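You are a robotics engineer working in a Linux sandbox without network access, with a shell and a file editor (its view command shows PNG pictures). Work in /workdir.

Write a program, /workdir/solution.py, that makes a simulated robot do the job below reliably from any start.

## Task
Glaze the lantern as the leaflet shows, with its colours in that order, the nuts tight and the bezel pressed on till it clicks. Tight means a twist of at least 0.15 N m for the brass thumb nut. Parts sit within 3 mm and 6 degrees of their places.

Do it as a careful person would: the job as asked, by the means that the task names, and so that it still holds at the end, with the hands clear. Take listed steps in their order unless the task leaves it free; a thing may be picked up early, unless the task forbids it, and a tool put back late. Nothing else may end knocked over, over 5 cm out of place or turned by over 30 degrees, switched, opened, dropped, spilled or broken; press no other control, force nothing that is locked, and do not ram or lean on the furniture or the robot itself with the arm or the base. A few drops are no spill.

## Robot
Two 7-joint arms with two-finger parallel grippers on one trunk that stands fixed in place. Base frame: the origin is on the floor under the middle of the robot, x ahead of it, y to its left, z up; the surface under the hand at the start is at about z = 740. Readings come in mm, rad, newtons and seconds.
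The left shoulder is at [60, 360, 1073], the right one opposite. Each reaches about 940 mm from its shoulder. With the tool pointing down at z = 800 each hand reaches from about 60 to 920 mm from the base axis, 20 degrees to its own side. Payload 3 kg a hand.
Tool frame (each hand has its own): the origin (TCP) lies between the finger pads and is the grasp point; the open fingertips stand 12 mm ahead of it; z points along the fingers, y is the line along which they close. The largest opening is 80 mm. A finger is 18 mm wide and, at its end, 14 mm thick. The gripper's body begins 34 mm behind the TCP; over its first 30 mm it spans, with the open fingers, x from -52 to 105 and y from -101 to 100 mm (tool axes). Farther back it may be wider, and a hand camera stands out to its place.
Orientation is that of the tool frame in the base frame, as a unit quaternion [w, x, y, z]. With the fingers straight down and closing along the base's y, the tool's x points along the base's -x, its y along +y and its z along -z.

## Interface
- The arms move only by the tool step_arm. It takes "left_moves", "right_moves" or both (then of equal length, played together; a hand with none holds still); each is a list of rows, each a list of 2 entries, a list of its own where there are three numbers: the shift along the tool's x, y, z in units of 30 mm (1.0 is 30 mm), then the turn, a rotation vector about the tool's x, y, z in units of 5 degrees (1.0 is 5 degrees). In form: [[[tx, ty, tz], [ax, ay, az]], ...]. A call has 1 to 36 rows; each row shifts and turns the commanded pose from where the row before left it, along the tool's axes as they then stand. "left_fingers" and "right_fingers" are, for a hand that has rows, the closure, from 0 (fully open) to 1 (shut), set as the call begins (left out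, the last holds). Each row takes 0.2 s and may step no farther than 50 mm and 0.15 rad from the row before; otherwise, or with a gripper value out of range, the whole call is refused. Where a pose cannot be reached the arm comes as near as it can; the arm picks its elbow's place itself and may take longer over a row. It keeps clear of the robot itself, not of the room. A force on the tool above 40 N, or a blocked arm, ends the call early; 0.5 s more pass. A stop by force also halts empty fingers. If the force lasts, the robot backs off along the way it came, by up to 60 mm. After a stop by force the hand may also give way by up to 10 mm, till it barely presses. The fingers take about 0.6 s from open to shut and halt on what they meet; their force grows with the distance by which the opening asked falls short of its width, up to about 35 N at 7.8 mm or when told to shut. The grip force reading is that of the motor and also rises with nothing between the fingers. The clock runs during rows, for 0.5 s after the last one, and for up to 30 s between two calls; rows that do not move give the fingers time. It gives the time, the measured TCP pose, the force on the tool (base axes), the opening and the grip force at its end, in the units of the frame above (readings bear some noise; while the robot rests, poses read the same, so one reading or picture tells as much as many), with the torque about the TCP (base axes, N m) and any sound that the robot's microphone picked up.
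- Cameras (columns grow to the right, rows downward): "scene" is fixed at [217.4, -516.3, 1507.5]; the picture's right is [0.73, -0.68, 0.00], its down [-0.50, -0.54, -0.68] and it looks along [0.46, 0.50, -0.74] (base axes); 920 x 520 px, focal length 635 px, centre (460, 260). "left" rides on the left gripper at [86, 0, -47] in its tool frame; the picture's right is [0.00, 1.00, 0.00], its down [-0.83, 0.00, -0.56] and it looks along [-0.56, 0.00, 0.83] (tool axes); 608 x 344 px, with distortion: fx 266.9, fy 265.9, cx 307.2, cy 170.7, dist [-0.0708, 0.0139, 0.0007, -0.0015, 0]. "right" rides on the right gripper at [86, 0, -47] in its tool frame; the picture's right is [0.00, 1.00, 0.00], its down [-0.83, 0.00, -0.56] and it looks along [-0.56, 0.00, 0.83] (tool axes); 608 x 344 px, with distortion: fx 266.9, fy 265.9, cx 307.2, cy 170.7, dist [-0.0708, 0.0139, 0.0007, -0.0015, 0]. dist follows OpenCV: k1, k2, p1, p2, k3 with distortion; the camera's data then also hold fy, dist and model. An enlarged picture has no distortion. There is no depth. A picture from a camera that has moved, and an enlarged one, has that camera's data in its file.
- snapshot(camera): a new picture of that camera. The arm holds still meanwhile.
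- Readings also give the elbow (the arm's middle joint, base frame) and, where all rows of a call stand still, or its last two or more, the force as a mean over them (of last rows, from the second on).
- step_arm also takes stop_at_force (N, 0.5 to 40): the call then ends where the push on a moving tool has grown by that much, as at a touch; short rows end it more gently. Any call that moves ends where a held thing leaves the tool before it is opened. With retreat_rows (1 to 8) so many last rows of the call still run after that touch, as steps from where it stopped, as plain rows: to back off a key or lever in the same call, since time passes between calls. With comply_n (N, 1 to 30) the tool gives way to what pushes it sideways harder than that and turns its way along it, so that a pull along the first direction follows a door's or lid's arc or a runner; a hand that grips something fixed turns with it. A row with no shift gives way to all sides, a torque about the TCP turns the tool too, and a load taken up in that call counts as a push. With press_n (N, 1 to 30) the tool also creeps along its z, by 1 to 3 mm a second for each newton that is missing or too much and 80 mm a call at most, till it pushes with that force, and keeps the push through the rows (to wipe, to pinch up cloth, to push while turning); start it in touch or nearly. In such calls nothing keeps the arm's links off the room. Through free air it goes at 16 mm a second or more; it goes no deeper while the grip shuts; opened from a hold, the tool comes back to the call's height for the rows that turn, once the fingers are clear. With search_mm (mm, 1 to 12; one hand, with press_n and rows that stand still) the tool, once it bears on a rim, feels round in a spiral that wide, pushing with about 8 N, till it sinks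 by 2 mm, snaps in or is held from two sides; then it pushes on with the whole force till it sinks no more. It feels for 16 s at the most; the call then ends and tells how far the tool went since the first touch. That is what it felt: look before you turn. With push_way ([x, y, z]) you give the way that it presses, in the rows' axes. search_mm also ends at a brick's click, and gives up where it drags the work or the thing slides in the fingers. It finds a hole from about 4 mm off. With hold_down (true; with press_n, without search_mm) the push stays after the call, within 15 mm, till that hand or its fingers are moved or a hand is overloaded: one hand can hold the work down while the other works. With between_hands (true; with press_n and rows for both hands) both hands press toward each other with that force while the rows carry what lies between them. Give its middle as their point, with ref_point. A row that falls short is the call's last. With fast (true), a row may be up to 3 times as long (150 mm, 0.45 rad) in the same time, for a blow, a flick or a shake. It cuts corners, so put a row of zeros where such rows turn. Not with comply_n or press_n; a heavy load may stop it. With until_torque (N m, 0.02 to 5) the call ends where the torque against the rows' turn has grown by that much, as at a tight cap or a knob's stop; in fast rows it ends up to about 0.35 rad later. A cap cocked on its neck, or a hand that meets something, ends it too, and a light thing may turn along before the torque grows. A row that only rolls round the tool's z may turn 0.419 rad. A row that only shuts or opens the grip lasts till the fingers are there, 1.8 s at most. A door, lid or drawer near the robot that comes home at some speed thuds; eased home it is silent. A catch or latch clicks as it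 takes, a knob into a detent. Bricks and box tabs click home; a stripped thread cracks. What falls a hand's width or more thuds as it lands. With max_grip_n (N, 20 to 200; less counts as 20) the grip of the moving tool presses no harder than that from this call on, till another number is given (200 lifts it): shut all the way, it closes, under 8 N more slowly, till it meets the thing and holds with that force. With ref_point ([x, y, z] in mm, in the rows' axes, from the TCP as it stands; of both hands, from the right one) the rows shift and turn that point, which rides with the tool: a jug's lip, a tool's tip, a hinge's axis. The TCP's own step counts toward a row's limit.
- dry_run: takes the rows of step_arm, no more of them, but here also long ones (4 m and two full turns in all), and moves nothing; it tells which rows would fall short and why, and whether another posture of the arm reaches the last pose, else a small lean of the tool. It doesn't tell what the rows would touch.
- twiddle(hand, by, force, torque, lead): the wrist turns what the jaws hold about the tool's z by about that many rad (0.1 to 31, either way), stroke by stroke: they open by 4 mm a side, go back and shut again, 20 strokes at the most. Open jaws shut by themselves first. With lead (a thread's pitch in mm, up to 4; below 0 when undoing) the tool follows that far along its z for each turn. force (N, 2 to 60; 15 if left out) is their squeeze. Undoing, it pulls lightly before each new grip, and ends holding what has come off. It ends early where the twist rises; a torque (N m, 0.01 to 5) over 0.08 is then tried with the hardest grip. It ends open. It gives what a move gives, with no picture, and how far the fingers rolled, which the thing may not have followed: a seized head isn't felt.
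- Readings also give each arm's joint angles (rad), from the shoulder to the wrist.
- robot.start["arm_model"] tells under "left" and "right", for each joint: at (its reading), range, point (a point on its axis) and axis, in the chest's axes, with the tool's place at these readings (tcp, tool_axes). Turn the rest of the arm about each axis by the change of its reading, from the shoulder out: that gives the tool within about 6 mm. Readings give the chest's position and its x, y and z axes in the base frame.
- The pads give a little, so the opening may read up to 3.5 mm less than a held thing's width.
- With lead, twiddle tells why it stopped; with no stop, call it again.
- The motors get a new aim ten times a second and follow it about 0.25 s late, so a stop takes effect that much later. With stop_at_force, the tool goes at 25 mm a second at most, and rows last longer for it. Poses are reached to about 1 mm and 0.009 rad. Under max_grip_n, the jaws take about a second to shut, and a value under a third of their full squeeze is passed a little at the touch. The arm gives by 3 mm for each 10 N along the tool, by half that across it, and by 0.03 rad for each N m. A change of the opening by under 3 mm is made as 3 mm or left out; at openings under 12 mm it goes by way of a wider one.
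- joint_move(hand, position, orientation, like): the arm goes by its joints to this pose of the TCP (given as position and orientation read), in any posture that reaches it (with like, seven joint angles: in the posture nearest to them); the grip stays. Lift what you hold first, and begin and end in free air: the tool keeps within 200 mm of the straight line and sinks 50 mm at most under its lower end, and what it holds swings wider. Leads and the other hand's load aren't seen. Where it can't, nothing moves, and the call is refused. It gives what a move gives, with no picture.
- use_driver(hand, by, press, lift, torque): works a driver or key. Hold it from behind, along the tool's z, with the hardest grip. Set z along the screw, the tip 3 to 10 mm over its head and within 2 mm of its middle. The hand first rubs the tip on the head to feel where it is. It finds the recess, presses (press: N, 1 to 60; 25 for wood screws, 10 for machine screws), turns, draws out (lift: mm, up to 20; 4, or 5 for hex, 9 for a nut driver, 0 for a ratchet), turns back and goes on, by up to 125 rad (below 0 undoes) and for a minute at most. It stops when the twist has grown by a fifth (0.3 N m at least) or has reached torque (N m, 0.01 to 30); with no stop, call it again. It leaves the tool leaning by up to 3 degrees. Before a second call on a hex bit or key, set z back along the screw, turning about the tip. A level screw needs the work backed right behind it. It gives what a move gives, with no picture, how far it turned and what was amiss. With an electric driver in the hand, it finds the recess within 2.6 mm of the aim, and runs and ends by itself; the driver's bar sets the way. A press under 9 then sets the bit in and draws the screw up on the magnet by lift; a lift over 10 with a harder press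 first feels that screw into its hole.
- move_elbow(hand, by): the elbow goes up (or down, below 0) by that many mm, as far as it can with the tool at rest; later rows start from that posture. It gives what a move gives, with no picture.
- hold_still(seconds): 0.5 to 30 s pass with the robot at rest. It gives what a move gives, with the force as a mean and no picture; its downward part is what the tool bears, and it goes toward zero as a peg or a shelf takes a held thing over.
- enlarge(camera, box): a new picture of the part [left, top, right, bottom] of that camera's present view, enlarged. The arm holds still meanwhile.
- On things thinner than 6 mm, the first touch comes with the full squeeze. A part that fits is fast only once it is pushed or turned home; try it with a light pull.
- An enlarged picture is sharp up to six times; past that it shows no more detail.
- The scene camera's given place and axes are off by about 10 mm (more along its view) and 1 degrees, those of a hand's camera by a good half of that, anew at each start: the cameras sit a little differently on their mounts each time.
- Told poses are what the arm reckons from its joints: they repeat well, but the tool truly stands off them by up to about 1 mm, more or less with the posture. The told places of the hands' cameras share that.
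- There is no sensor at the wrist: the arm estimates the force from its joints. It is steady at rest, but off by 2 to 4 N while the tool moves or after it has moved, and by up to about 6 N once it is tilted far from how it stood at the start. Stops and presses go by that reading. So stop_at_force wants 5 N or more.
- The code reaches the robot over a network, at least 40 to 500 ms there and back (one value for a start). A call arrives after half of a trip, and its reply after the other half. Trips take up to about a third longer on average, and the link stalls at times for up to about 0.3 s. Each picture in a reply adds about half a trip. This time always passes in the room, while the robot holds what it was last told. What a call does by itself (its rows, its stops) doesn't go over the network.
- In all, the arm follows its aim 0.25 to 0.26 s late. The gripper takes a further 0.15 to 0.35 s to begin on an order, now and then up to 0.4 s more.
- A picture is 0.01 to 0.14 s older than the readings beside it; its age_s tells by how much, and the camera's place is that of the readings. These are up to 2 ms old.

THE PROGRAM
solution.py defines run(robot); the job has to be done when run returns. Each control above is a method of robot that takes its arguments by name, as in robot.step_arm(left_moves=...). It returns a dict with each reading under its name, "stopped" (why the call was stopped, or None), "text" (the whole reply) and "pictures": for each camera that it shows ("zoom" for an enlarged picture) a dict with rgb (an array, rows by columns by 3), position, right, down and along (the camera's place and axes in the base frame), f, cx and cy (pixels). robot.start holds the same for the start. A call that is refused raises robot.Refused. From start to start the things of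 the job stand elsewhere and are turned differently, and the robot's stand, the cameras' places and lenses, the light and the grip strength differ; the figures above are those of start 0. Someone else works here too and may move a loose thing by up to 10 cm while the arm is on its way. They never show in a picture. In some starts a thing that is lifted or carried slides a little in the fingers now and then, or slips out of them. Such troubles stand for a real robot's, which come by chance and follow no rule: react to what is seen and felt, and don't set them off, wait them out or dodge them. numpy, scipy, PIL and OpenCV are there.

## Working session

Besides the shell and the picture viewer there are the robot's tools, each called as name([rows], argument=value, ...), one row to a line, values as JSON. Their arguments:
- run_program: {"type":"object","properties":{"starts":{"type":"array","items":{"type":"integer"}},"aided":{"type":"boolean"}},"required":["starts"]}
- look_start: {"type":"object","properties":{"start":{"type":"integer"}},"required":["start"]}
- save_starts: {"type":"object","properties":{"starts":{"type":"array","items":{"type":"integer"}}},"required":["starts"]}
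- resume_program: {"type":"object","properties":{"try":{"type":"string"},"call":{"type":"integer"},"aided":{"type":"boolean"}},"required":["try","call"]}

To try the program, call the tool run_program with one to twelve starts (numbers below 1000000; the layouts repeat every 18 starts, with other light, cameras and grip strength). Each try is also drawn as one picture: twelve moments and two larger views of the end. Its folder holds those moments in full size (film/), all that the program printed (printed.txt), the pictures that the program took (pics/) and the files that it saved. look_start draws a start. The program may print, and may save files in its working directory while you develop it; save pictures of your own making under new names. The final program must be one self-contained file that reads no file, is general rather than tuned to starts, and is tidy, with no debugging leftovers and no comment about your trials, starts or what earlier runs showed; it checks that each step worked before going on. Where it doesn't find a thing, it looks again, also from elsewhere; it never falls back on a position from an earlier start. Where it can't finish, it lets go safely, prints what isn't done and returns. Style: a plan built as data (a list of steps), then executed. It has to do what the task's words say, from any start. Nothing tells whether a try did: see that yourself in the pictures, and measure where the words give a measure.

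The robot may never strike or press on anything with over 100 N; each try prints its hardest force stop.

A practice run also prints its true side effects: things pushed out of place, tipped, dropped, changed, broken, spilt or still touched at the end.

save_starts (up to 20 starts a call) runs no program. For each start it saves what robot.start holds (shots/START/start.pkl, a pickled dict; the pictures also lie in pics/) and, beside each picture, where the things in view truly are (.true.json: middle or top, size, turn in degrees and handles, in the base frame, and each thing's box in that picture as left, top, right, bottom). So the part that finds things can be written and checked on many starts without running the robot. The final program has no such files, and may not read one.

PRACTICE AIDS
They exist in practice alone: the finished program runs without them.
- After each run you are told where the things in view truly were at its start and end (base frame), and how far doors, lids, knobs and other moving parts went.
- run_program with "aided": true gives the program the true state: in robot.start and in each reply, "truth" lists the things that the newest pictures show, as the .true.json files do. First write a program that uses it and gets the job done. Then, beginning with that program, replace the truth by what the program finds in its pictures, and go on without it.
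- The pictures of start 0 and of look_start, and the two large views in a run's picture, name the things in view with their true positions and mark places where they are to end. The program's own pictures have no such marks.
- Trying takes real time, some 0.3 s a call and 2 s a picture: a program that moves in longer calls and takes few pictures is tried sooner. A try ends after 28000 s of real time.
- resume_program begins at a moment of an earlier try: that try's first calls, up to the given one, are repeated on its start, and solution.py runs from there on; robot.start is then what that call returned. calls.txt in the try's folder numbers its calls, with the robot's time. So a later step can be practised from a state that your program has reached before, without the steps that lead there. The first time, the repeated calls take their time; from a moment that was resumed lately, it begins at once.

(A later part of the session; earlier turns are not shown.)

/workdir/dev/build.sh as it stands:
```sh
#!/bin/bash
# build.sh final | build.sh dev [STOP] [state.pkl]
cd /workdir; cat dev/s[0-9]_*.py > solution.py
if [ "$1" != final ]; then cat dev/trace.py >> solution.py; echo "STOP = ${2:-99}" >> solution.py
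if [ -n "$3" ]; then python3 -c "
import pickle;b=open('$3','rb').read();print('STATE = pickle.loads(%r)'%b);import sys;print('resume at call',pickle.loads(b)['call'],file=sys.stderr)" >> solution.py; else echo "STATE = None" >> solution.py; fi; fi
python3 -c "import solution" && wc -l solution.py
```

```bash
cd /workdir; cat dev/s6_job.py
```

```text
# ---------------------------------------------------------------- the job

BOARD_GUESS = 760
TOUCH, SNAP_FORCE, TIGHT = 9, 32, .3
MOUNT_SPREAD, SLACK_SPREAD, IN_HAND_SPREAD = (5, 5, 5, .7, .7, .7), (.5, .5, .5, .1, .1, .1), (2.5, 2.5, 5, 3, 3, 1.5)
NUDGES = ((0, 0), (0, 0), (0, .8), (0, -.8), (.8, 0), (-.8, 0))


class Lost(Trouble):
    """A thing is not where it was thought to be."""


class Job:
    def __init__(self, robot):
        self.arms = self.left, self.right = Arm(robot, "left"), Arm(robot, "right")
        self.scene, self.frame, self.level = [], None, BOARD_GUESS
        self.held = self.taken_from = None

    def all_of(self, kind, fitted=False):
        return [thing for thing in self.scene if thing.kind is kind and thing.fitted == fitted]

    def other(self, arm):
        return self.left if arm is self.right else self.right

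    # Getting about

    def travel(self, arm, tool, gap=None, load=None):
        """Moves the hand, and the load that it holds, over everything to the pose."""
        if np.allclose(arm.aim, tool, atol=.5):
            return
        points = np.vstack([hand_points(80)] + ([carry(self.held, np.vstack(load.kind.bodies))] if load else []))
        depth = max(-(points @ end[2, :3]).min() for end in (arm.aim, tool))
        top = max((thing.corners()[:, 2].max() for thing in self.scene if thing is not load and thing.kind is not SURROUNDINGS),
                  default=self.level + 200)
        for _ in range(2):
            if arm.follow(arm.route(arm.aim, tool, top + depth + 15) + [tool], gap):
                return
            if load and arm.gap < load.kind.holds[0].width / 3:
                raise Lost(f"the {load.kind.name} slipped out")
        raise Trouble(f"the {arm.side} arm did not get through")

    def park(self, arm):
        self.travel(arm, attitude(0, 0, (420, 440 * arm.outward, self.level + 290)))

    def look_from(self, arm, target, yaw, tilt, away, points=None):
        """Takes the hand to where it sees the target, as nearly as it can, and takes a picture."""
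        tool = arm.viewpoint(target, yaw, tilt, away)
        tool = raised(tool, Obstacles(self.scene).lift(carry(raised(tool, -25), hand_points(80))))
        self.travel(arm, arm.within_reach(tool, EASY_STRETCH), 0)
        return arm.look(points)

    # Finding things

    def find_frame(self):
        for arm, x, y in ((self.right, 600, -100), (self.left, 600, 150), (self.right, 500, -350)):
            self.park(self.other(arm))
            self.travel(arm, attitude(0, 0, (x, y, self.level + 360)), 0)
            view = arm.look()
            for frame in guesses(view, FRAME, self.level, tiles((400, -600), (1000, 600)))[:3]:
                fit([(view, frame)], standing(frame), [])
                if support([view], frame, []) > SEEN:
                    frame.fitted = True
                    return frame
        raise Trouble("the lantern's frame was not found")

    def calibrate(self):
        """Looks at the frame from all sides and at the fingers, to learn where it and the two cameras truly are."""
        middle, views, pads = carry(self.frame.pose, (0, 0, 70)), [], []
        for arm in (self.right, self.left):
            self.park(self.other(arm))
            for turn, tilt, away, aside in ((-50, 0, 260, 60), (20, 15, 300, -110), (95, -5, 260, 70), (165, -15, 250, -40)):
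                yaw = arm.bearing(middle) - arm.outward * turn
                views.append(self.look_from(arm, middle + polar(aside, yaw + 90), yaw, tilt, away, self.frame.corners()))
                if tilt > 0:
                    thing = Thing(SHUT_PADS, arm.pose)
                    pads.append((arm.look(carry(arm.pose, SHUT_PADS.rims[0][0]), 35), thing))
                    pads[-1][0].fingers = []
        beliefs = standing(self.frame, 20, 5, 15) | as_is(self.left.mount, MOUNT_SPREAD) | as_is(self.right.mount, MOUNT_SPREAD)
        for view in views:
            beliefs |= as_is(view.slack, SLACK_SPREAD)
        sightings = [(view, self.frame) for view in views]
        fit(sightings, beliefs, [], 22, (5, 5, 4, 3))
        fit(sightings + pads, beliefs, [], 4, (3, 2, 1.2, 1))
        turn_to_match(views, self.frame, STUD_SET, self.scene)
        self.level = self.frame.pose[2, 3]

    def missing(self):
        counts = {kind: count - sum(thing.kind is kind for thing in self.scene) for kind, count in PARTS.items()}
        return {kind: count for kind, count in counts.items() if count}

    def search(self, sites, reach):
        """Looks at the sites, from more sides if need be, till all missing things are found."""
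        views = {index: [] for index in range(len(sites))}
        for turns in ((0, 50), (-50,), (100,)):
            for index, site in enumerate(sites):
                arm = min(self.arms, key=lambda each: np.linalg.norm(site - each.shoulder))
                self.park(self.other(arm))
                views[index] += [self.look_from(arm, site, arm.bearing(site) - arm.outward * turn, 0, 340) for turn in turns]
            places = [place for place in tiles(np.min(sites, 0) - reach, np.max(sites, 0) + reach)
                      if place[0] < self.frame.pose[0, 3] + 150]
            pictures = sum(views.values(), [])
            for kind, count in self.missing().items():
                for thing in recognise(pictures, kind, count, self.level, places, self.scene):
                    if kind is ROOF:
                        turn_to_match(pictures, thing, HOLE_SET, self.scene)
                    self.scene.append(thing)
            if not self.missing():
                return

    def search_board(self):
        self.search([self.frame.pose[:3, 3] + (-50, y, 20) for y in (200, -200)], 220)

    def survey(self):
        self.frame = self.find_frame()
        ahead = self.frame.pose @ spin(wrap(heading(self.frame.pose), 60) - heading(self.frame.pose))
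        self.scene += [self.frame, Thing(SURROUNDINGS, ahead)]
        self.calibrate()
        self.scene[1].pose[2, 3] = self.level
        self.search_board()
        self.scene += [Thing(HOLDER, thing.pose) for thing in self.scene if thing.kind.symmetry == 180]

    def find_again(self, arm, thing):
        arm.grip(arm.gap + 12)
        self.scene.remove(thing)
        self.search([np.array([*thing.pose[:2, 3], self.level + 20])], 160)
        if self.missing():
            self.search_board()

    def inspect(self, arm, thing, base, belief):
        """Measures the thing and what it is fitted on with both cameras; tells how well the thing shows."""
        watcher, before = self.other(arm), base.pose
        points = np.vstack([thing.corners(), base.corners()])
        side = self.look_from(watcher, carry(self.frame.pose, (0, 0, 130)), -60 * watcher.outward, 34, 400, points)
        side.fingers += [*arm.fingers(), Thing(HAND, arm.pose)]
        views = [arm.look(points), side]
        beliefs = standing(base, 1.5, .5, .7) | as_is(side.slack, 2 * np.array(SLACK_SPREAD))
        fit([(view, base) for view in views], beliefs, self.scene, 0, (4, 3, 2))
        fit([(view, thing) for view in views], belief, self.scene, 12, (4, 3))
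        fit([(view, each) for view in views for each in (thing, base)], beliefs | belief, self.scene, 0, (2, 1.2, 1))
        for each in self.scene:
            if each.fitted and each not in (thing, base):
                each.pose = base.pose @ inverse(before) @ each.pose
        return support(views, thing, self.scene)

    # Fitting one thing

    def seat(self, step):
        return self.all_of(step.on, True)[0].pose @ step.seat

    def choose(self, step, later):
        """The best transfer for the step. Of the last two things of a kind, the other must reach its seat too."""
        def best(for_step, things, without=None):
            scene = [thing for thing in self.scene if thing is not without]
            return best_transfer(self.arms, things, self.seat(for_step), for_step.entry, scene)

        things = self.all_of(step.kind)
        if not things:
            raise Trouble(f"no {step.kind.name} was found")
        if len(things) == 2:
            last = next(each for each in later if each.kind is step.kind)
            pairs = [(best(step, [one]), best(last, [other], one)) for one, other in (things, things[::-1])]
            transfer = min(pairs, key=lambda pair: sum(each.cost if each else 1000 for each in pair))[0]
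        else:
            transfer = best(step, things)
        if not transfer:
            raise Trouble(f"the {step.kind.name} cannot be brought to its seat")
        return transfer

    def check_grip(self, transfer):
        width = transfer.hold.width
        if not max(.8, width - 4) < transfer.arm.gap < width + 2:
            self.held = None
            raise Lost(f"the {transfer.thing.kind.name} is not in the fingers")

    def pick(self, transfer):
        arm, thing, hold = transfer.arm, transfer.thing, transfer.hold
        if (thing.pose - self.frame.pose)[1, 3] * arm.outward < 60 or self.other(arm).aim[0, 3] > self.frame.pose[0, 3] - 100:
            self.park(self.other(arm))
        self.travel(arm, raised(transfer.pick_pose(), 70), hold.width + 2 * hold.play)
        expected, view = thing.pose, arm.look(thing.corners(), 30)
        fit([(view, thing)], standing(thing, 2, 2), self.scene, 5)
        if support([view], thing, self.scene) < SEEN or distance(expected, thing.pose) > 5:
            raise Lost(f"the {thing.kind.name} is not where it was")
        arm.move(raised(transfer.pick_pose(), 22))
        if not arm.move(transfer.pick_pose(), 5, stop_at_force=TOUCH + 3):
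            raise Lost(f"something is in the way to the {thing.kind.name}")
        arm.grip(0)
        self.check_grip(transfer)
        self.taken_from = thing.pose @ spin(transfer.picking.turn)
        self.held = inverse(arm.pose) @ self.taken_from
        self.held[1, 3] = 0
        arm.move(raised(arm.aim, 20), 7)
        self.check_grip(transfer)

    def insert(self, transfer, step):
        """Holds the thing over its seat, measures both, and lowers it. Where it catches, it is lifted and tried anew."""
        arm, thing = transfer.arm, transfer.thing
        base, hand = self.all_of(step.on, True)[0], hand_points(transfer.hold.width + transfer.hold.release)
        obstacles = Obstacles([each for each in self.scene if each is not thing])

        def seated(nudge=(0, 0)):
            return self.seat(step) @ pose((*nudge, 0)) @ spin(transfer.placing.turn) @ inverse(self.held)

        clear = max(step.entry, transfer.placing.lift)
        self.travel(arm, raised(seated(), clear + 14), load=thing)
        for nudge in NUDGES:
            for _ in range(3):
                self.check_grip(transfer)
                thing.pose = arm.pose @ self.held
                before = seated()
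                self.inspect(arm, thing, base, as_is(thing, IN_HAND_SPREAD))
                self.held = inverse(arm.pose) @ thing.pose
                if np.hypot(*(before - seated())[:2, 3]) < 2.5:
                    break
                arm.move(raised(seated(), clear + 14))
            tool = seated(nudge)
            rest = max(step.perch, obstacles.lift(carry(raised(tool, step.perch), hand)) + step.perch)
            end = rest if rest > step.perch else rest - 2
            arm.move(raised(tool, clear + 4))
            mouth = raised(tool, max(clear - 6, end))
            arm.follow(arm.line(arm.aim, mouth, 2) + arm.line(mouth, raised(tool, end), 5), stop_at_force=TOUCH)
            self.check_grip(transfer)
            if arm.pose[2, 3] - tool[2, 3] < rest + 2.5:
                return
            arm.move(raised(arm.aim, tool[2, 3] + clear + 14 - arm.aim[2, 3]), 8)
        raise Trouble(f"the {thing.kind.name} does not go in")

    def release(self, transfer):
        arm = transfer.arm
        arm.grip(transfer.hold.width + transfer.hold.release)
        self.held = None
        over = raised(arm.aim, 24)
        arm.follow(arm.line(arm.aim, over, 8) + arm.line(over, arm.within_reach(raised(over, 50))))

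    def confirm(self, transfer, step):
        """Looks whether the thing sits in its place."""
        arm, thing, base = transfer.arm, transfer.thing, self.all_of(step.on, True)[0]
        for turn in (-40, 40, None):
            thing.pose = self.seat(step) @ spin(transfer.placing.turn)
            shown = self.inspect(arm, thing, base, standing(thing, .7, .5, 4))
            if shown > SEEN and distance(thing.pose, self.seat(step)) < 2.5:
                thing.fitted = True
                return
            if turn:
                site = thing.middle()
                self.look_from(arm, site, arm.bearing(site) + turn, 0, 220)
        raise Trouble(f"the {thing.kind.name} is not seen in its place")

    def put_back(self, transfer):
        arm = transfer.arm
        tool = self.taken_from @ inverse(self.held)
        self.park(self.other(arm))
        self.travel(arm, raised(tool, 25), load=transfer.thing)
        arm.move(raised(tool, -1), 3, stop_at_force=TOUCH)
        transfer.thing.pose = self.taken_from
        self.release(transfer)

    def do(self, step, later):
        for _ in range(5):
            transfer = self.choose(step, later)
            try:
                self.pick(transfer)
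                self.insert(transfer, step)
                for action in step.fasten:
                    action(self, transfer, step)
                self.release(transfer)
                self.confirm(transfer, step)
                return
            except Lost:
                self.held = None
                self.find_again(transfer.arm, transfer.thing)
            except Trouble:
                if self.held is not None:
                    self.put_back(transfer)
                raise
        raise Trouble(f"the {step.kind.name} could not be held")

    # Fastening

    def screw_down(self, transfer, step):
        """Turns the nut clockwise, stroke by stroke, till it stops the hand twice running."""
        arm, stroke = transfer.arm, transfer.placing.stroke
        axis = pose(self.seat(step)[:3, 3])
        start = self.seat(step) @ pose((0, 0, NUT_PERCH)) @ spin(transfer.placing.turn) @ inverse(self.held)

        def arc(first, last, row):
            angles = np.linspace(first, last, int(np.ceil(max(abs(last - first), 1) / row)) + 1)[1:]
            return [axis @ spin(-angle) @ inverse(axis) @ start for angle in angles]

        stops = 0
        for _ in range(int(9 * 360 / stroke)):
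            arm.follow(arc(0, stroke, 3 if stops else ROW_TURN), until_torque=TIGHT)
            turned = wrap(heading(start) - heading(arm.pose))
            stops = stops + 1 if arm.reply["stopped"] and (turned < 20 or not stops) else 0
            if stops == 3:
                arm.follow(arc(turned, turned + 10, 3))
                return
            arm.grip(transfer.hold.width + transfer.hold.release)
            arm.follow(arc(turned, 0, 22), fast=True)
            arm.grip(transfer.hold.width - 6)
            self.check_grip(transfer)

    def press_home(self, transfer, step):
        """Presses the bezel down till it clicks."""
        arm = transfer.arm
        for _ in range(3):
            arm.move(raised(arm.aim, -14), 1, stop_at_force=SNAP_FORCE)
            if "snap" in arm.reply["text"] or "click" in arm.reply["text"]:
                return


@dataclass
class Step:
    """Fit a thing of this kind. Entry and perch tell how far over its seat it meets the lantern and comes to rest."""
    kind: Kind
    on: Kind
    seat: np.ndarray
    entry: float
    perch: float = 0
    fasten: tuple = ()


def in_face(angle, height):
    return pose(polar(FACE_RING, angle, height), (0, 0, angle))


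PLAN = [
    Step(CANDLE, FRAME, pose((0, 0, FLOOR)), CUP_RIM - FLOOR),
    Step(CHIMNEY, FRAME, pose((0, 0, FLOOR)), 91),
    *(Step(pane, FRAME, in_face(angle, FLOOR), POST_TOP - FLOOR)
      for pane, angle in zip((ORANGE_PANE, GREEN_PANE, BLUE_PANE) * 2, (180, 240, 300, 0, 60, 120))),
    *(Step(FRIEZE, FRAME, in_face(angle, PANE_TOP), POST_TOP - PANE_TOP) for angle in (0, 60, 300, 120, 240, 180)),
    Step(ROOF, FRAME, pose((0, 0, POST_TOP)), STUD_TIP - POST_TOP),
    *(Step(NUT, FRAME, pose(polar(POST_RING, angle, ROOF_TOP)), STUD_TIP - ROOF_TOP, NUT_PERCH, (Job.screw_down,))
      for angle in STUDS),
    Step(ROUNDEL, ROOF, pose((0, 0, 35.3)), 3),
    Step(BEZEL, ROOF, pose((0, 0, 22.3)), 17.5, 3.2, (Job.press_home,)),
]


def run(robot):
    job, to_do = Job(robot), list(PLAN)
    try:
        job.survey()
        while to_do:
            job.do(to_do[0], to_do[1:])
            to_do.pop(0)
    except (Trouble, robot.Refused) as trouble:
        print(f"Stopped: {trouble}. Not fitted: {', '.join(step.kind.name for step in to_do)}.")
    for arm in job.arms:
        job.park(arm)
    if not to_do:
        print("The lantern is glazed.")
```

```bash
cd /workdir; dev/build.sh dev 3
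```

```text
1180 solution.py
```

run_program(starts=[0,8,11], aided=true)

```text
start 0: the program ran to its end; ended at 266 s after 97 calls; force stops 0; side effects: none; picture: runs/014_start0/film.png
truly, at the start (base frame, mm): battery candle middle [750.0, 200.0, 805.0], turned 0.0 degrees; glass chimney middle [842.0, 180.0, 807.0], turned 0.0 degrees; orange lantern pane middle [670.0, 205.0, 795.0], turned -90.0 degrees; leaded frieze middle [670.0, -405.0, 775.0], turned -90.0 degrees; green lantern pane middle [670.0, 25.0, 795.0], turned -90.0 degrees; leaded frieze middle [670.0, -225.0, 775.0], turned -90.0 degrees; blue lantern pane middle [670.0, 115.0, 795.0], turned -90.0 degrees; leaded frieze middle [670.0, -315.0, 775.0], turned -90.0 degrees; orange lantern pane middle [605.0, 115.0, 795.0], turned -90.0 degrees; leaded frieze middle [605.0, -315.0, 775.0], turned -90.0 degrees; green lantern pane middle [605.0, 205.0, 795.0], turned -90.0 degrees; leaded frieze middle [605.0, -405.0, 775.0], turned -90.0 degrees; blue lantern pane middle [605.0, 25.0, 795.0], turned -90.0 degrees; leaded frieze middle [605.0, -225.0, 775.0], turned -90.0 degrees; lantern roof middle [798.0, -345.0, 779.0], turned -90.0 degrees; red glass roundel middle [750.0, 100.0, 780.0], turned 0.0 degrees
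truly, at the end (base frame, mm): battery candle middle [771.0, -100.0, 819.0], turned -1.0 degrees; glass chimney middle [842.0, 180.0, 807.0], turned 0.0 degrees; orange lantern pane middle [670.0, 205.0, 795.0], turned -90.0 degrees; leaded frieze middle [670.0, -405.0, 775.0], turned -90.0 degrees; green lantern pane middle [670.0, 25.0, 795.0], turned -90.0 degrees; leaded frieze middle [670.0, -225.0, 775.0], turned -90.0 degrees; blue lantern pane middle [670.0, 115.0, 795.0], turned -90.0 degrees; leaded frieze middle [670.0, -315.0, 775.0], turned -90.0 degrees; orange lantern pane middle [605.0, 115.0, 795.0], turned -90.0 degrees; leaded frieze middle [605.0, -315.0, 775.0], turned -90.0 degrees; green lantern pane middle [605.0, 205.0, 795.0], turned -90.0 degrees; leaded frieze middle [605.0, -405.0, 775.0], turned -90.0 degrees; blue lantern pane middle [605.0, 25.0, 795.0], turned -90.0 degrees; leaded frieze middle [605.0, -225.0, 775.0], turned -90.0 degrees; lantern roof middle [798.0, -345.0, 779.0], turned -90.0 degrees; red glass roundel middle [750.0, 100.0, 780.0], turned 0.0 degrees
Stopped: no chimney was found. Not fitted: chimney, orange pane, green pane, blue pane, orange pane, green pane, blue pane, frieze, frieze, frieze, frieze, frieze, frieze, roof, nut, nut, nut, roundel, bezel.

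start 8: the program ran to its end; ended at 240 s after 85 calls; force stops 0; side effects: none; picture: runs/014_start8/film.png
truly, at the start (base frame, mm): battery candle middle [750.0, 50.0, 805.0], turned 0.0 degrees; glass chimney middle [842.0, 30.0, 807.0], turned 0.0 degrees; orange lantern pane middle [670.0, 55.0, 795.0], turned -90.0 degrees; leaded frieze middle [670.0, -555.0, 775.0], turned -90.0 degrees; green lantern pane middle [670.0, -125.0, 795.0], turned -90.0 degrees; leaded frieze middle [670.0, -375.0, 775.0], turned -90.0 degrees; blue lantern pane middle [670.0, -35.0, 795.0], turned -90.0 degrees; leaded frieze middle [670.0, -465.0, 775.0], turned -90.0 degrees; orange lantern pane middle [605.0, -35.0, 795.0], turned -90.0 degrees; leaded frieze middle [605.0, -465.0, 775.0], turned -90.0 degrees; green lantern pane middle [605.0, 55.0, 795.0], turned -90.0 degrees; leaded frieze middle [605.0, -555.0, 775.0], turned -90.0 degrees; blue lantern pane middle [605.0, -125.0, 795.0], turned -90.0 degrees; leaded frieze middle [605.0, -375.0, 775.0], turned -90.0 degrees; lantern roof middle [798.0, -495.0, 779.0], turned -90.0 degrees; red glass roundel middle [750.0, -50.0, 780.0], turned 0.0 degrees
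truly, at the end (base frame, mm): battery candle middle [770.0, -251.0, 819.0], turned -1.0 degrees; glass chimney middle [842.0, 30.0, 807.0], turned 0.0 degrees; orange lantern pane middle [670.0, 55.0, 795.0], turned -90.0 degrees; leaded frieze middle [670.0, -555.0, 775.0], turned -90.0 degrees; green lantern pane middle [670.0, -125.0, 795.0], turned -90.0 degrees; leaded frieze middle [670.0, -375.0, 775.0], turned -90.0 degrees; blue lantern pane middle [670.0, -35.0, 795.0], turned -90.0 degrees; leaded frieze middle [670.0, -465.0, 775.0], turned -90.0 degrees; orange lantern pane middle [605.0, -35.0, 795.0], turned -90.0 degrees; leaded frieze middle [605.0, -465.0, 775.0], turned -90.0 degrees; green lantern pane middle [605.0, 55.0, 795.0], turned -90.0 degrees; leaded frieze middle [605.0, -555.0, 775.0], turned -90.0 degrees; blue lantern pane middle [605.0, -125.0, 795.0], turned -90.0 degrees; leaded frieze middle [605.0, -375.0, 775.0], turned -90.0 degrees; lantern roof middle [798.0, -495.0, 779.0], turned -90.0 degrees; red glass roundel middle [750.0, -50.0, 780.0], turned 0.0 degrees
Stopped: no chimney was found. Not fitted: chimney, orange pane, green pane, blue pane, orange pane, green pane, blue pane, frieze, frieze, frieze, frieze, frieze, frieze, roof, nut, nut, nut, roundel, bezel.

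start 11: the program ran to its end; ended at 210 s after 94 calls; force stops 0; side effects: none; picture: runs/014_start11/film.png
truly, at the start (base frame, mm): battery candle middle [750.0, 250.0, 805.0], turned 0.0 degrees; glass chimney middle [842.0, 230.0, 807.0], turned 0.0 degrees; orange lantern pane middle [670.0, 255.0, 795.0], turned -90.0 degrees; leaded frieze middle [670.0, -355.0, 775.0], turned -90.0 degrees; green lantern pane middle [670.0, 75.0, 795.0], turned -90.0 degrees; leaded frieze middle [670.0, -175.0, 775.0], turned -90.0 degrees; blue lantern pane middle [670.0, 165.0, 795.0], turned -90.0 degrees; leaded frieze middle [670.0, -265.0, 775.0], turned -90.0 degrees; orange lantern pane middle [605.0, 165.0, 795.0], turned -90.0 degrees; leaded frieze middle [605.0, -265.0, 775.0], turned -90.0 degrees; green lantern pane middle [605.0, 255.0, 795.0], turned -90.0 degrees; leaded frieze middle [605.0, -355.0, 775.0], turned -90.0 degrees; blue lantern pane middle [605.0, 75.0, 795.0], turned -90.0 degrees; leaded frieze middle [605.0, -175.0, 775.0], turned -90.0 degrees; lantern roof middle [798.0, -295.0, 779.0], turned -90.0 degrees; red glass roundel middle [750.0, 150.0, 780.0], turned 0.0 degrees
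truly, at the end (base frame, mm): battery candle middle [770.0, -50.0, 819.0], turned 30.0 degrees; glass chimney middle [771.0, -51.0, 821.0], turned -4.0 degrees; orange lantern pane middle [709.0, -50.0, 809.0], turned -90.0 degrees; leaded frieze middle [670.0, -355.0, 775.0], turned -90.0 degrees; green lantern pane middle [670.0, 75.0, 795.0], turned -90.0 degrees; leaded frieze middle [670.0, -175.0, 775.0], turned -90.0 degrees; blue lantern pane middle [670.0, 165.0, 795.0], turned -90.0 degrees; leaded frieze middle [670.0, -265.0, 775.0], turned -90.0 degrees; orange lantern pane middle [605.0, 165.0, 795.0], turned -90.0 degrees; leaded frieze middle [605.0, -265.0, 775.0], turned -90.0 degrees; green lantern pane middle [605.0, 255.0, 795.0], turned -90.0 degrees; leaded frieze middle [605.0, -355.0, 775.0], turned -90.0 degrees; blue lantern pane middle [605.0, 75.0, 795.0], turned -90.0 degrees; leaded frieze middle [605.0, -175.0, 775.0], turned -90.0 degrees; lantern roof middle [798.0, -295.0, 779.0], turned -90.0 degrees; red glass roundel middle [750.0, 150.0, 780.0], turned 0.0 degrees
Stopped: dev stop. Not fitted: green pane, blue pane, orange pane, green pane, blue pane, frieze, frieze, frieze, frieze, frieze, frieze, roof, nut, nut, nut, roundel, bezel.
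```

```bash
cd /workdir; cut -c1-190 runs/014_start11/log.txt; for s in 0 8; do grep -v '^ *[0-9]* *\.[mg]' runs/014_start$s/log.txt | cut -c1-200; done
```

```text
   2    .m l 5 ok [419.7 440.1 1050.0] y-0 e [-0.3 0.1 0.0] 0.0 F [0 -2 1] Tz 0.11 gap 80.0 
   3    .m r 4 ok [599.7 -100.3 1119.7] y0 e [-0.3 -0.3 -0.3] 0.1 F [-1 -0 -1] Tz -0.10 gap 0.0 
   3    sup frame [1] 0.46
  11    .m r 7 ok [727.6 17.0 998.1] y-27 e [0.6 -0.5 0.6] 0.2 F [-1 -1 0] Tz -0.05 gap 0.0 
  15    .m r 12 ok [757.1 -222.3 1002.5] y43 e [0.5 -1.0 0.4] 0.3 F [-1 -0 -1] Tz -0.08 gap 0.0 
  19    .m r 13 ok [738.2 -125.2 1002.5] y118 e [0.4 -0.6 0.4] 0.3 F [-1 -0 -1] Tz 0.07 gap 0.0 
  23    .m r 17 ok [785.2 -10.3 997.7] y-172 e [0.9 -0.6 -0.4] 0.3 F [-1 0 -0] Tz -0.02 gap 0.0 
  29    .m r 27 ok [419.4 -439.9 1050.3] y-0 e [-0.6 0.1 0.3] 0.4 F [0 1 0] Tz 0.03 gap 0.0 
  33    .m l 16 ok [701.2 -15.5 997.2] y20 e [-0.4 -0.3 -0.4] 0.2 F [-1 -1 2] Tz -0.18 gap 0.0 
  36    .m l 12 ok [609.1 -21.9 1002.8] y-50 e [0.1 0.0 0.1] 0.2 F [0 -0 2] Tz -0.16 gap 0.0 
  40    .m l 13 ok [740.6 8.5 1002.0] y-125 e [0.1 0.3 -0.2] 0.2 F [-2 -1 1] Tz -0.12 gap 0.0 
  43    .m l 15 ok [790.8 -10.6 998.4] y165 e [0.4 -0.4 0.6] 0.3 F [-0 2 0] Tz -0.19 gap 0.0 
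  43    sup studs [2, 3, 5, 6, 7, 8, 10, 11] 0.23
  43    sup studs [2, 3, 5, 6, 7, 8, 10, 11] 0.12
  43 CAL [769.68 -49.48 760.07 -0.00 -0.00 0.23] L [-7.69 4.47 2.31 0.56 -0.13 -0.01] R [-3.97 -2.30 -3.30 0.45 0.68 0.53]
  51    .m l 26 ok [619.6 181.7 1014.4] y-18 e [-0.5 -0.0 0.7] 0.2 F [-0 -2 0] Tz 0.04 gap 0.0 
  53    .m l 8 ok [679.4 247.0 1014.2] y-68 e [-0.2 0.1 0.5] 0.3 F [-1 -2 -0] Tz 0.04 gap 0.0 
  56    .m l 10 ok [419.6 439.9 1050.6] y0 e [-0.4 -0.1 0.5] 0.3 F [-1 -0 1] Tz -0.17 gap 0.0 
  58    .m r 9 ok [615.0 -267.0 1013.2] y10 e [-0.1 -0.4 -0.4] 0.2 F [-1 0 -1] Tz 0.07 gap 0.0 
  61    .m r 8 ok [666.1 -341.2 1013.1] y59 e [0.5 -0.6 -0.5] 0.3 F [-1 0 0] Tz -0.05 gap 0.0 
  61  found roof 28s [30 -244]-0/0.74
  61    sup holes [12, 13, 14, 15] 0.87
  61    sup holes [12, 13, 14, 15] 0.00
  61  found orange pane 39s [-100 305]0/0.70 [-165 215]1/0.43
  61  found green pane 47s [-100 125]-0/0.67 [-166 304]0/0.47
  61  found blue pane 34s [-100 215]0/0.71 [-165 124]0/0.64
  61  found candle 2s [-20 300]0/0.67
  61  found frieze 21s [-99 -124]-0/0.76 [-99 -304]-0/0.68 [-164 -125]0/0.68 [-99 -215]-0/0.66 [-164 -305]0/0.64 [-164 -215]0/0.64
  61  found bezel 2s [72 177]-0/0.41
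  61  found roundel 2s [-20 201]0/0.62
  61  found nut 2s [-149 -1]0/0.60 [-149 54]-0/0.51 [-149 -56]0/0.50
  61  found chimney 2s
  93    .m r 9 ok [419.9 -440.2 1050.5] y-0 e [-0.1 -0.2 0.4] 0.3 F [-1 0 -0] Tz -0.08 gap 0.0 
  96    .m l 13 ok [631.5 93.7 1013.5] y32 e [-0.3 -0.6 -0.2] 0.3 F [-2 -1 1] Tz -0.08 gap 0.0 
 100    .m l 13 ok [419.6 440.4 1050.9] y-0 e [-0.4 0.4 0.8] 0.2 F [-0 -2 2] Tz -0.05 gap 0.0 
 103    .m r 11 ok [639.7 -181.5 1013.8] y-41 e [0.4 -1.1 0.2] 0.3 F [-2 1 -0] Tz 0.05 gap 0.0 
 103  found chimney 4s
 109    .m r 11 ok [419.4 -440.0 1050.3] y-0 e [-0.6 0.0 0.2] 0.3 F [-1 -0 0] Tz 0.02 gap 0.0 
 113    .m l 16 ok [767.4 243.0 1013.8] y-118 e [-0.3 -0.2 0.1] 0.1 F [-1 -1 1] Tz -0.05 gap 0.0 
 117    .m l 16 ok [419.5 439.6 1051.1] y0 e [-0.5 -0.4 1.0] 0.3 F [-1 -1 1] Tz -0.08 gap 0.0 
 120    .m r 15 ok [755.1 -350.2 1013.0] y109 e [0.4 -0.7 -0.6] 0.2 F [-3 1 -1] Tz -0.13 gap 0.0 
 120  found chimney 7s [71 280]0/0.42
 120 == 0 candle -0 left cost 8 w36 tilt 10 drop 1.2 stroke 0 from [-20 300] call 43 wall 412
 132    .m r 15 ok [419.8 -440.4 1049.8] y-0 e [-0.2 -0.4 -0.3] 0.3 F [-1 0 1] Tz -0.08 gap 0.0 
 135    .m l 13 ok [749.1 251.3 902.7] y-60 e [-0.2 0.2 -0.4] 0.2 F [-0 -0 0] Tz 0.00 gap 53.6 
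 135    sup candle [20] 0.93
 136    .m l 2 ok [748.4 250.3 855.8] y-60 e [-0.5 -0.3 0.2] 0.3 F [1 -0 1] Tz -0.20 gap 53.6 
 138    .F l 5 ok [748.6 250.4 834.1] y-60 e [-0.3 -0.2 0.5] 0.3 F [-3 -1 2] Tz 0.11 gap 53.6 
 139    .g l 1 ok [748.5 250.5 834.2] y-60 e [-0.4 -0.1 0.6] 0.3 F [-3 -1 2] Tz 0.07 gap 34.9 
 140    .m l 3 ok [748.3 250.8 854.0] y-60 e [-0.6 0.2 0.4] 0.3 F [-1 -1 -1] Tz -0.03 gap 34.9 
 140  pick d [-0.4 -0.6 0.4 0.0 -0.0 0.0] true-est [0.9 -0.1 -1.2]
 144    .m l 16 ok [768.3 -49.2 870.0] y-30 e [-0.7 0.2 -0.1] 0.3 F [-1 -2 -1] Tz 0.04 gap 34.9 
 148    .m r 13 ok [632.5 -287.4 1046.0] y60 e [0.2 -0.6 -0.6] 0.2 F [-3 -0 -1] Tz -0.36 gap 0.0 
 148    sup candle [22, 21] 0.51
 148  hover v22 sup 0.51 d [-0.1 0.9 -0.3 1.3 -0.3 0.0] base d [-0.6 -0.7 -0.2 -0.0] at [769.1 -50.2 759.8 0.2] true-est [1.3 0.2 0.4] tilt 1
 149    .m l 1 ok [768.8 -49.3 861.1] y-30 e [-0.3 0.4 0.9] 0.2 F [-1 0 -0] Tz -0.13 gap 34.9 
 151    .F l 6 ok [769.1 -49.4 848.5] y-30 e [-0.0 0.3 -0.4] 0.3 F [-1 1 2] Tz -0.05 gap 34.9 
 152    .g l 1 ok [769.1 -49.4 848.5] y-30 e [-0.0 0.3 -0.4] 0.3 F [-1 1 3] Tz -0.05 gap 43.9 
 154    .m l 5 ok [769.0 -49.6 921.7] y-30 e [-0.1 0.1 -1.2] 0.2 F [0 -0 0] Tz -0.10 gap 43.9 
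 155    .m r 2 ok [631.7 -288.4 1046.1] y60 e [-0.0 -0.9 -0.3] 0.4 F [-2 0 -1] Tz -0.31 gap 0.0 
 155    sup candle [24, 23] 0.52
 155  check v24 sup 0.52 d [-0.2 0.3 1.3 0.0 -0.0 -0.0] base d [-0.0 0.3 0.2 0.0] at [769.1 -49.9 760.0 0.2] true-est [1.0 -0.2 -1.1]
 155 == 1 chimney -0 left cost 4 w51 tilt 15 drop 0.0 stroke 0 from [72 281] call 61 wall 487
 158    .m l 9 ok [840.6 232.3 922.9] y-60 e [0.0 0.7 -0.4] 0.3 F [-1 -1 2] Tz -0.10 gap 68.9 
 158    sup chimney [25] 0.45
 160    .m l 2 ok [840.3 230.8 874.9] y-60 e [-0.2 -0.1 0.2] 0.3 F [-4 -1 2] Tz 0.10 gap 68.9 
 161    .F l 5 ok [840.3 231.2 852.6] y-60 e [-0.2 0.3 -0.1] 0.2 F [0 -1 2] Tz 0.07 gap 68.9 
 163    .g l 1 ok [840.4 231.2 852.9] y-60 e [-0.1 0.3 0.2] 0.3 F [1 -1 2] Tz 0.02 gap 50.2 
 164    .m l 3 ok [840.4 231.1 871.9] y-60 e [-0.1 0.2 -0.8] 0.3 F [-2 1 -2] Tz 0.13 gap 50.2 
 164  pick d [-0.1 -0.7 -0.6 0.0 0.0 -0.0] true-est [1.1 -0.2 -1.5]
 167    .m l 13 ok [768.9 -49.0 970.1] y-60 e [0.4 -0.0 -0.7] 0.2 F [-1 -0 -1] Tz 0.01 gap 49.8 
 167    sup chimney [27, 26] 0.39
 167  hover v27 sup 0.39 d [-0.6 -0.9 -0.3 0.3 0.0 0.0] base d [-0.2 0.3 0.3 -0.0] at [768.8 -49.7 760.3 0.2] true-est [1.7 -0.0 -1.4]
 169    .m l 1 ok [769.6 -48.3 960.8] y-60 e [-0.1 0.2 -0.5] 0.3 F [-1 1 1] Tz -0.06 gap 49.8 
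 174    .F l 23 ok [769.9 -49.0 867.4] y-60 e [0.2 -0.5 3.1] 0.3 F [-2 1 8] Tz -0.20 gap 49.8 
 176    .g l 1 ok [769.9 -49.0 867.4] y-60 e [0.2 -0.5 3.1] 0.3 F [-2 -0 3] Tz -0.14 gap 58.8 
 178    .m l 5 ok [769.4 -48.8 937.1] y-60 e [-0.3 -0.3 -1.2] 0.3 F [-1 1 -0] Tz -0.15 gap 58.8 
 178    .m r 2 ok [631.8 -287.9 1046.4] y60 e [0.4 -0.9 -0.4] 0.2 F [-1 1 1] Tz -0.14 gap 0.0 
 178    sup chimney [29, 28] 0.51
 178  check v29 sup 0.51 d [0.7 0.2 1.2 0.0 0.0 -0.0] base d [-0.2 -0.0 0.0 -0.0] at [768.6 -49.7 760.3 0.1] true-est [1.7 -0.9 -1.8]
 178 == 2 orange pane 180 left cost 1 w3 tilt 0 drop 0.0 stroke 0 from [-99 305] call 77 wall 554
 183    .m l 11 ok [668.9 254.9 896.9] y-90 e [-0.5 -0.4 -1.1] 0.2 F [-1 2 2] Tz 0.13 gap 20.8 
 183    sup orange pane [30] 0.77
 184    .m l 2 ok [668.7 254.2 849.4] y-90 e [-0.1 -0.9 -0.6] 0.1 F [-2 -1 3] Tz -0.08 gap 20.8 
 186    .F l 5 ok [668.7 255.0 827.2] y-90 e [-0.1 -0.1 -0.8] 0.1 F [-1 -3 2] Tz 0.04 gap 20.8 
 187    .g l 1 ok [669.1 255.0 827.1] y-90 e [0.3 -0.1 -0.9] 0.2 F [1 -2 2] Tz 0.01 gap 2.3 
 188    .m l 3 ok [668.8 254.8 847.6] y-90 e [-0.0 -0.3 -0.4] 0.2 F [-1 -1 -1] Tz -0.05 gap 2.3 
 188  pick d [-0.5 -0.2 -0.0 0.0 -0.0 0.1] true-est [1.2 -0.1 0.3]
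 191    .m l 14 ok [707.6 -50.1 956.8] y-90 e [-0.3 -0.2 -1.0] 0.4 F [-1 -2 2] Tz -0.13 gap 2.1 
 191    sup orange pane [32, 31] 0.68
 191  hover v32 sup 0.68 d [1.6 -0.3 -5.9 -0.7 0.3 0.2] base d [0.3 0.2 -0.1 -0.0] at [768.9 -49.5 760.2 0.1] true-est [1.8 0.0 -1.5] tilt 1
 193    .m l 1 ok [710.2 -49.7 953.2] y-90 e [0.1 -0.5 -0.3] 0.2 F [-2 -1 1] Tz -0.18 gap 2.1 
 199    .F l 25 NO [709.2 -49.4 848.4] y-90 e [-0.9 -0.2 2.9] 0.3 F [1 -4 2] Tz -0.13 gap 2.1 row 25 (left hand): the force on the tool changed by as much as was asked; the 
 200    .g l 1 ok [709.8 -48.6 848.3] y-90 e [0.6 0.8 -0.1] 0.0 F [0 -1 2] Tz 0.01 gap 11.1 
 202    .m l 5 ok [709.8 -48.3 921.7] y-90 e [0.6 1.1 -0.7] 0.2 F [-1 -0 -0] Tz 0.03 gap 11.1 
 202    sup orange pane [34, 33] 0.50
 202  check v34 sup 0.50 d [0.2 -0.0 -0.4 -0.0 0.0 -0.0] base d [-0.2 0.2 -0.0 0.1] at [768.7 -49.3 760.2 0.2] true-est [0.9 -0.4 0.2]
 206    .m l 17 ok [421.7 441.5 1051.8] y-0 e [1.7 1.5 1.7] 0.4 F [0 -1 1] Tz -0.02 gap 11.1 
 210    .m r 13 ok [418.7 -439.2 1049.5] y-0 e [-1.3 0.8 -0.6] 0.3 F [-0 -1 0] Tz -0.04 gap 0.0 
 210 END wall 645
   4    sup frame [1] 0.31
  42    sup studs [2, 3, 5, 6, 7, 8, 10, 11] 0.26
  42    sup studs [2, 3, 5, 6, 7, 8, 10, 11] 0.08
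  42 CAL [770.13 -99.70 758.79 -0.00 0.00 0.34] L [-0.96 3.10 -4.06 0.26 0.40 -0.25] R [0.18 -2.90 7.69 0.02 0.01 0.11]
  60  found roof 27s [28 -244]0/0.63
  60    sup holes [12, 13, 14, 15] 0.68
  60    sup holes [12, 13, 14, 15] 0.00
  60  found orange pane 39s [-101 304]0/0.54 [-165 214]1/0.48
  60  found green pane 45s [-101 125]-1/0.59 [-166 304]-0/0.45
  60  found blue pane 33s [-101 215]-0/0.60 [-165 125]0/0.58
  60  found candle 2s [-269 460]0/0.57
  60  found frieze 21s [-100 -304]0/0.66 [-100 -124]-1/0.64 [-100 -214]-0/0.64 [-165 -124]-0/0.62 [-165 -304]0/0.60 [-165 -214]1/0.51
  60  found bezel 2s [72 174]-0/0.46
  60  found roundel 2s [-21 200]0/0.68
  60  found nut 2s [-150 -53]-0/0.46 [-150 1]-0/0.44 [-149 54]0/0.43
  60  found chimney 3s
 102  found chimney 5s
 121  found chimney 10s
 121 == 0 candle -0 right cost 12 w36 tilt 30 drop 2.2 stroke 0 from [-269 460] call 44 wall 416
 138    sup candle [20] 0.03
 138  pick d [-0.9 1.4 0.0 -0.0 0.0 -0.0] true-est [250.2 -161.8 1.2]
 138  LOST the candle is not where it was
 148  found candle 1s
 148  found chimney 1s
 154  found candle 2s
 154  found chimney 1s
 161  found candle 2s
 161  found chimney 2s
 179  found candle 4s [-21 299]0/0.58
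 179  found chimney 5s
 199  found chimney 5s
 219  found chimney 9s
 219 == 0 candle -0 left cost 12 w36 tilt 30 drop 2.2 stroke 0 from [-21 299] call 77 wall 601
 236    sup candle [33] 0.73
 239    .F l 5 ok [748.1 200.2 833.9] y-60 e [-0.1 -0.1 0.4] 0.3 F [1 -3 -0] Tz 0.10 gap 53.8 
 242  pick d [-0.1 -0.9 -0.0 -0.0 0.0 0.0] true-est [0.9 1.3 -0.3]
 249    sup candle [35, 34] 0.54
 249  hover v35 sup 0.54 d [0.5 -1.1 -1.6 0.1 0.1 0.1] base d [-0.4 -1.0 0.2 -0.2] at [769.7 -100.7 759.0 0.1] true-est [0.4 0.6 0.5] tilt 1
 253    .F l 6 ok [770.1 -97.8 850.2] y-59 e [0.8 0.2 3.9] 0.6 F [-2 -2 5] Tz 0.22 gap 34.6 
 257    sup candle [37, 36] 0.42
 257  check v37 sup 0.42 d [-0.0 0.5 1.2 -0.0 0.0 0.0] base d [-0.2 -0.1 -0.1 -0.1] at [769.5 -100.8 758.9 -0.0] true-est [0.9 0.4 -0.2]
 266 END wall 702
   6    sup frame [1] 0.45
  46    sup studs [2, 3, 5, 6, 7, 8, 10, 11] 0.30
  46    sup studs [2, 3, 5, 6, 7, 8, 10, 11] 0.11
  46 CAL [769.59 -249.81 759.88 -0.00 -0.00 -0.29] L [1.45 4.44 -0.23 0.59 -0.36 0.50] R [0.10 -2.97 4.06 0.40 -0.69 0.93]
  66  found roof 31s [28 -246]-0/0.65
  66    sup holes [12, 13, 14, 15] 0.84
  66    sup holes [12, 13, 14, 15] 0.00
  66  found orange pane 39s [-165 215]-0/0.58 [-100 304]-2/0.47
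  66  found green pane 39s [-164 305]-1/0.54 [-100 125]-1/0.46
  66  found blue pane 30s [-100 215]-2/0.54 [-165 125]0/0.43
  66  found candle 2s [-266 -299]-0/0.40
  66  found frieze 19s [-165 -305]-0/0.93 [-100 -215]-0/0.83 [-165 -215]-0/0.74 [-165 -125]-0/0.70 [-100 -125]-0/0.65 [-100 -305]-0/0.60
  66  found bezel 2s [74 176]-0/0.57
  66  found roundel 2s [-20 200]0/0.74
  66  found nut 2s [-149 -0]0/0.49 [-149 54]0/0.49
  66  found chimney 2s
 103  found nut 2s [-149 -55]-0/0.43
 103  found chimney 4s
 120  found chimney 6s
 120 == 0 candle -0 right cost 0 w36 tilt 0 drop 0.0 stroke 0 from [-266 -299] call 39 wall 400
 129    sup candle [20] 0.04
 129  pick d [4.9 0.2 0.1 -0.0 0.0 0.0] true-est [241.6 598.6 0.0]
 129  LOST the candle is not where it was
 135  found candle 1s
 135  found chimney 0s
 140  found candle 1s
 140  found chimney 1s
 147  found candle 2s
 147  found chimney 1s
 163  found candle 3s [-19 301]-0/0.40
 163  found chimney 3s
 176  found chimney 6s
 192  found chimney 11s
 192 == 0 candle -0 right cost 5 w36 tilt 10 drop 1.2 stroke 0 from [-19 301] call 66 wall 547
 209    sup candle [33] 0.72
 212    .F r 5 ok [750.9 48.3 832.6] y74 e [2.1 -1.3 -1.1] 0.6 F [-0 1 2] Tz 0.09 gap 54.2 
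 216  pick d [-1.5 -0.7 0.8 -0.0 0.0 -0.0] true-est [1.1 -0.1 -1.3]
 223    sup candle [35, 34] 0.68
 223  hover v35 sup 0.68 d [0.1 2.5 0.3 0.8 0.3 -0.0] base d [-0.5 0.1 0.4 0.1] at [769.1 -249.7 760.3 -0.2] true-est [1.1 -0.4 -0.4] tilt 1
 227    .F r 6 ok [770.0 -252.6 846.5] y74 e [0.3 -1.2 0.2] 0.6 F [-0 3 2] Tz 0.14 gap 35.0 
 232    sup candle [37, 36] 0.63
 232  check v37 sup 0.63 d [-0.6 -0.5 0.9 0.0 -0.0 0.0] base d [0.1 -0.2 -0.1 -0.0] at [769.2 -249.9 760.2 -0.2] true-est [0.6 -0.6 -1.2]
 240 END wall 644
```

```bash
cd /workdir; cat dev/off.py dev/mont.py; python3 dev/mont.py /tmp/a.png 2 runs/014_start0/v012.png runs/014_start0/v013.png runs/014_start8/v012.png runs/014_start8/v013.png runs/014_start11/v012.png runs/014_start11/v013.png
```

```text
OFFS = {0: (0, 1, 4, 6, 7, 9), -50: (2, 3, 15), -100: (5, 10), -150: (8, 16), 50: (11, 12, 14, 17, 13)}
def FS(s): return np.array([770. + 50 * (s % 18 == 13), -100 + [k for k in OFFS if s % 18 in OFFS[k]][0], 760])
def six(T): return np.r_[T[:3, 3], turn_of(T)]
def fingers_at(tool, gap): return [Thing(FINGER, tool @ spin(a) @ pose((0, gap / 2, 0))) for a in (0, 180)]
def load(f, mounts, side=None):
    p = pickle.load(open(f, 'rb')); side = p.get('side', side); fg = []
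    if 'p' in p:
        T = np.eye(4); T[:3, :3] = p['R']; T[:3, 3] = p['p']; fg = fingers_at(T, p.get('gap', 80))
    else: T = None
    v = View(p, mounts[side], fg); v.rgb = p['rgb']; v.tool = T; v.name = f; v.truth = p.get('truth'); v.side = side; v.gap = p.get('gap'); return v
def draw(v, things, scene, span=2.5):
    im = v.rgb[:, :, ::-1].copy()
    for t in things:
        m = visible(v, t, scene); out, clear = edges(v, m, span)
        for q, c in zip(m.pixels, clear): cv2.circle(im, tuple(np.round(q).astype(int)), 0, (255, 0, 255) if c > .3 else (255, 255, 0), -1)
    cv2.putText(im, v.name[-28:], (4, 12), 0, .4, (0, 255, 255)); return im
def sheet(ims, path, cols=3):
    ims = list(ims)
    while len(ims) % cols: ims.append(0 * ims[0])
    cv2.imwrite(path, np.vstack([np.hstack(ims[i:i + cols]) for i in range(0, len(ims), cols)]))
import sys
from PIL import Image, ImageDraw
out, cols, files = sys.argv[1], int(sys.argv[2]), sys.argv[3:]
ims = [Image.open(f) for f in files]
w, h = max(i.width for i in ims), max(i.height for i in ims)
W = Image.new('RGB', (w*cols, h*((len(ims)+cols-1)//cols)))
for k, (i, f) in enumerate(zip(ims, files)):
    W.paste(i, (k % cols*w, k//cols*h)); ImageDraw.Draw(W).text((k % cols*w+3, k//cols*h+3), f[-40:], fill=(255, 0, 255))
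W.save(out)
```

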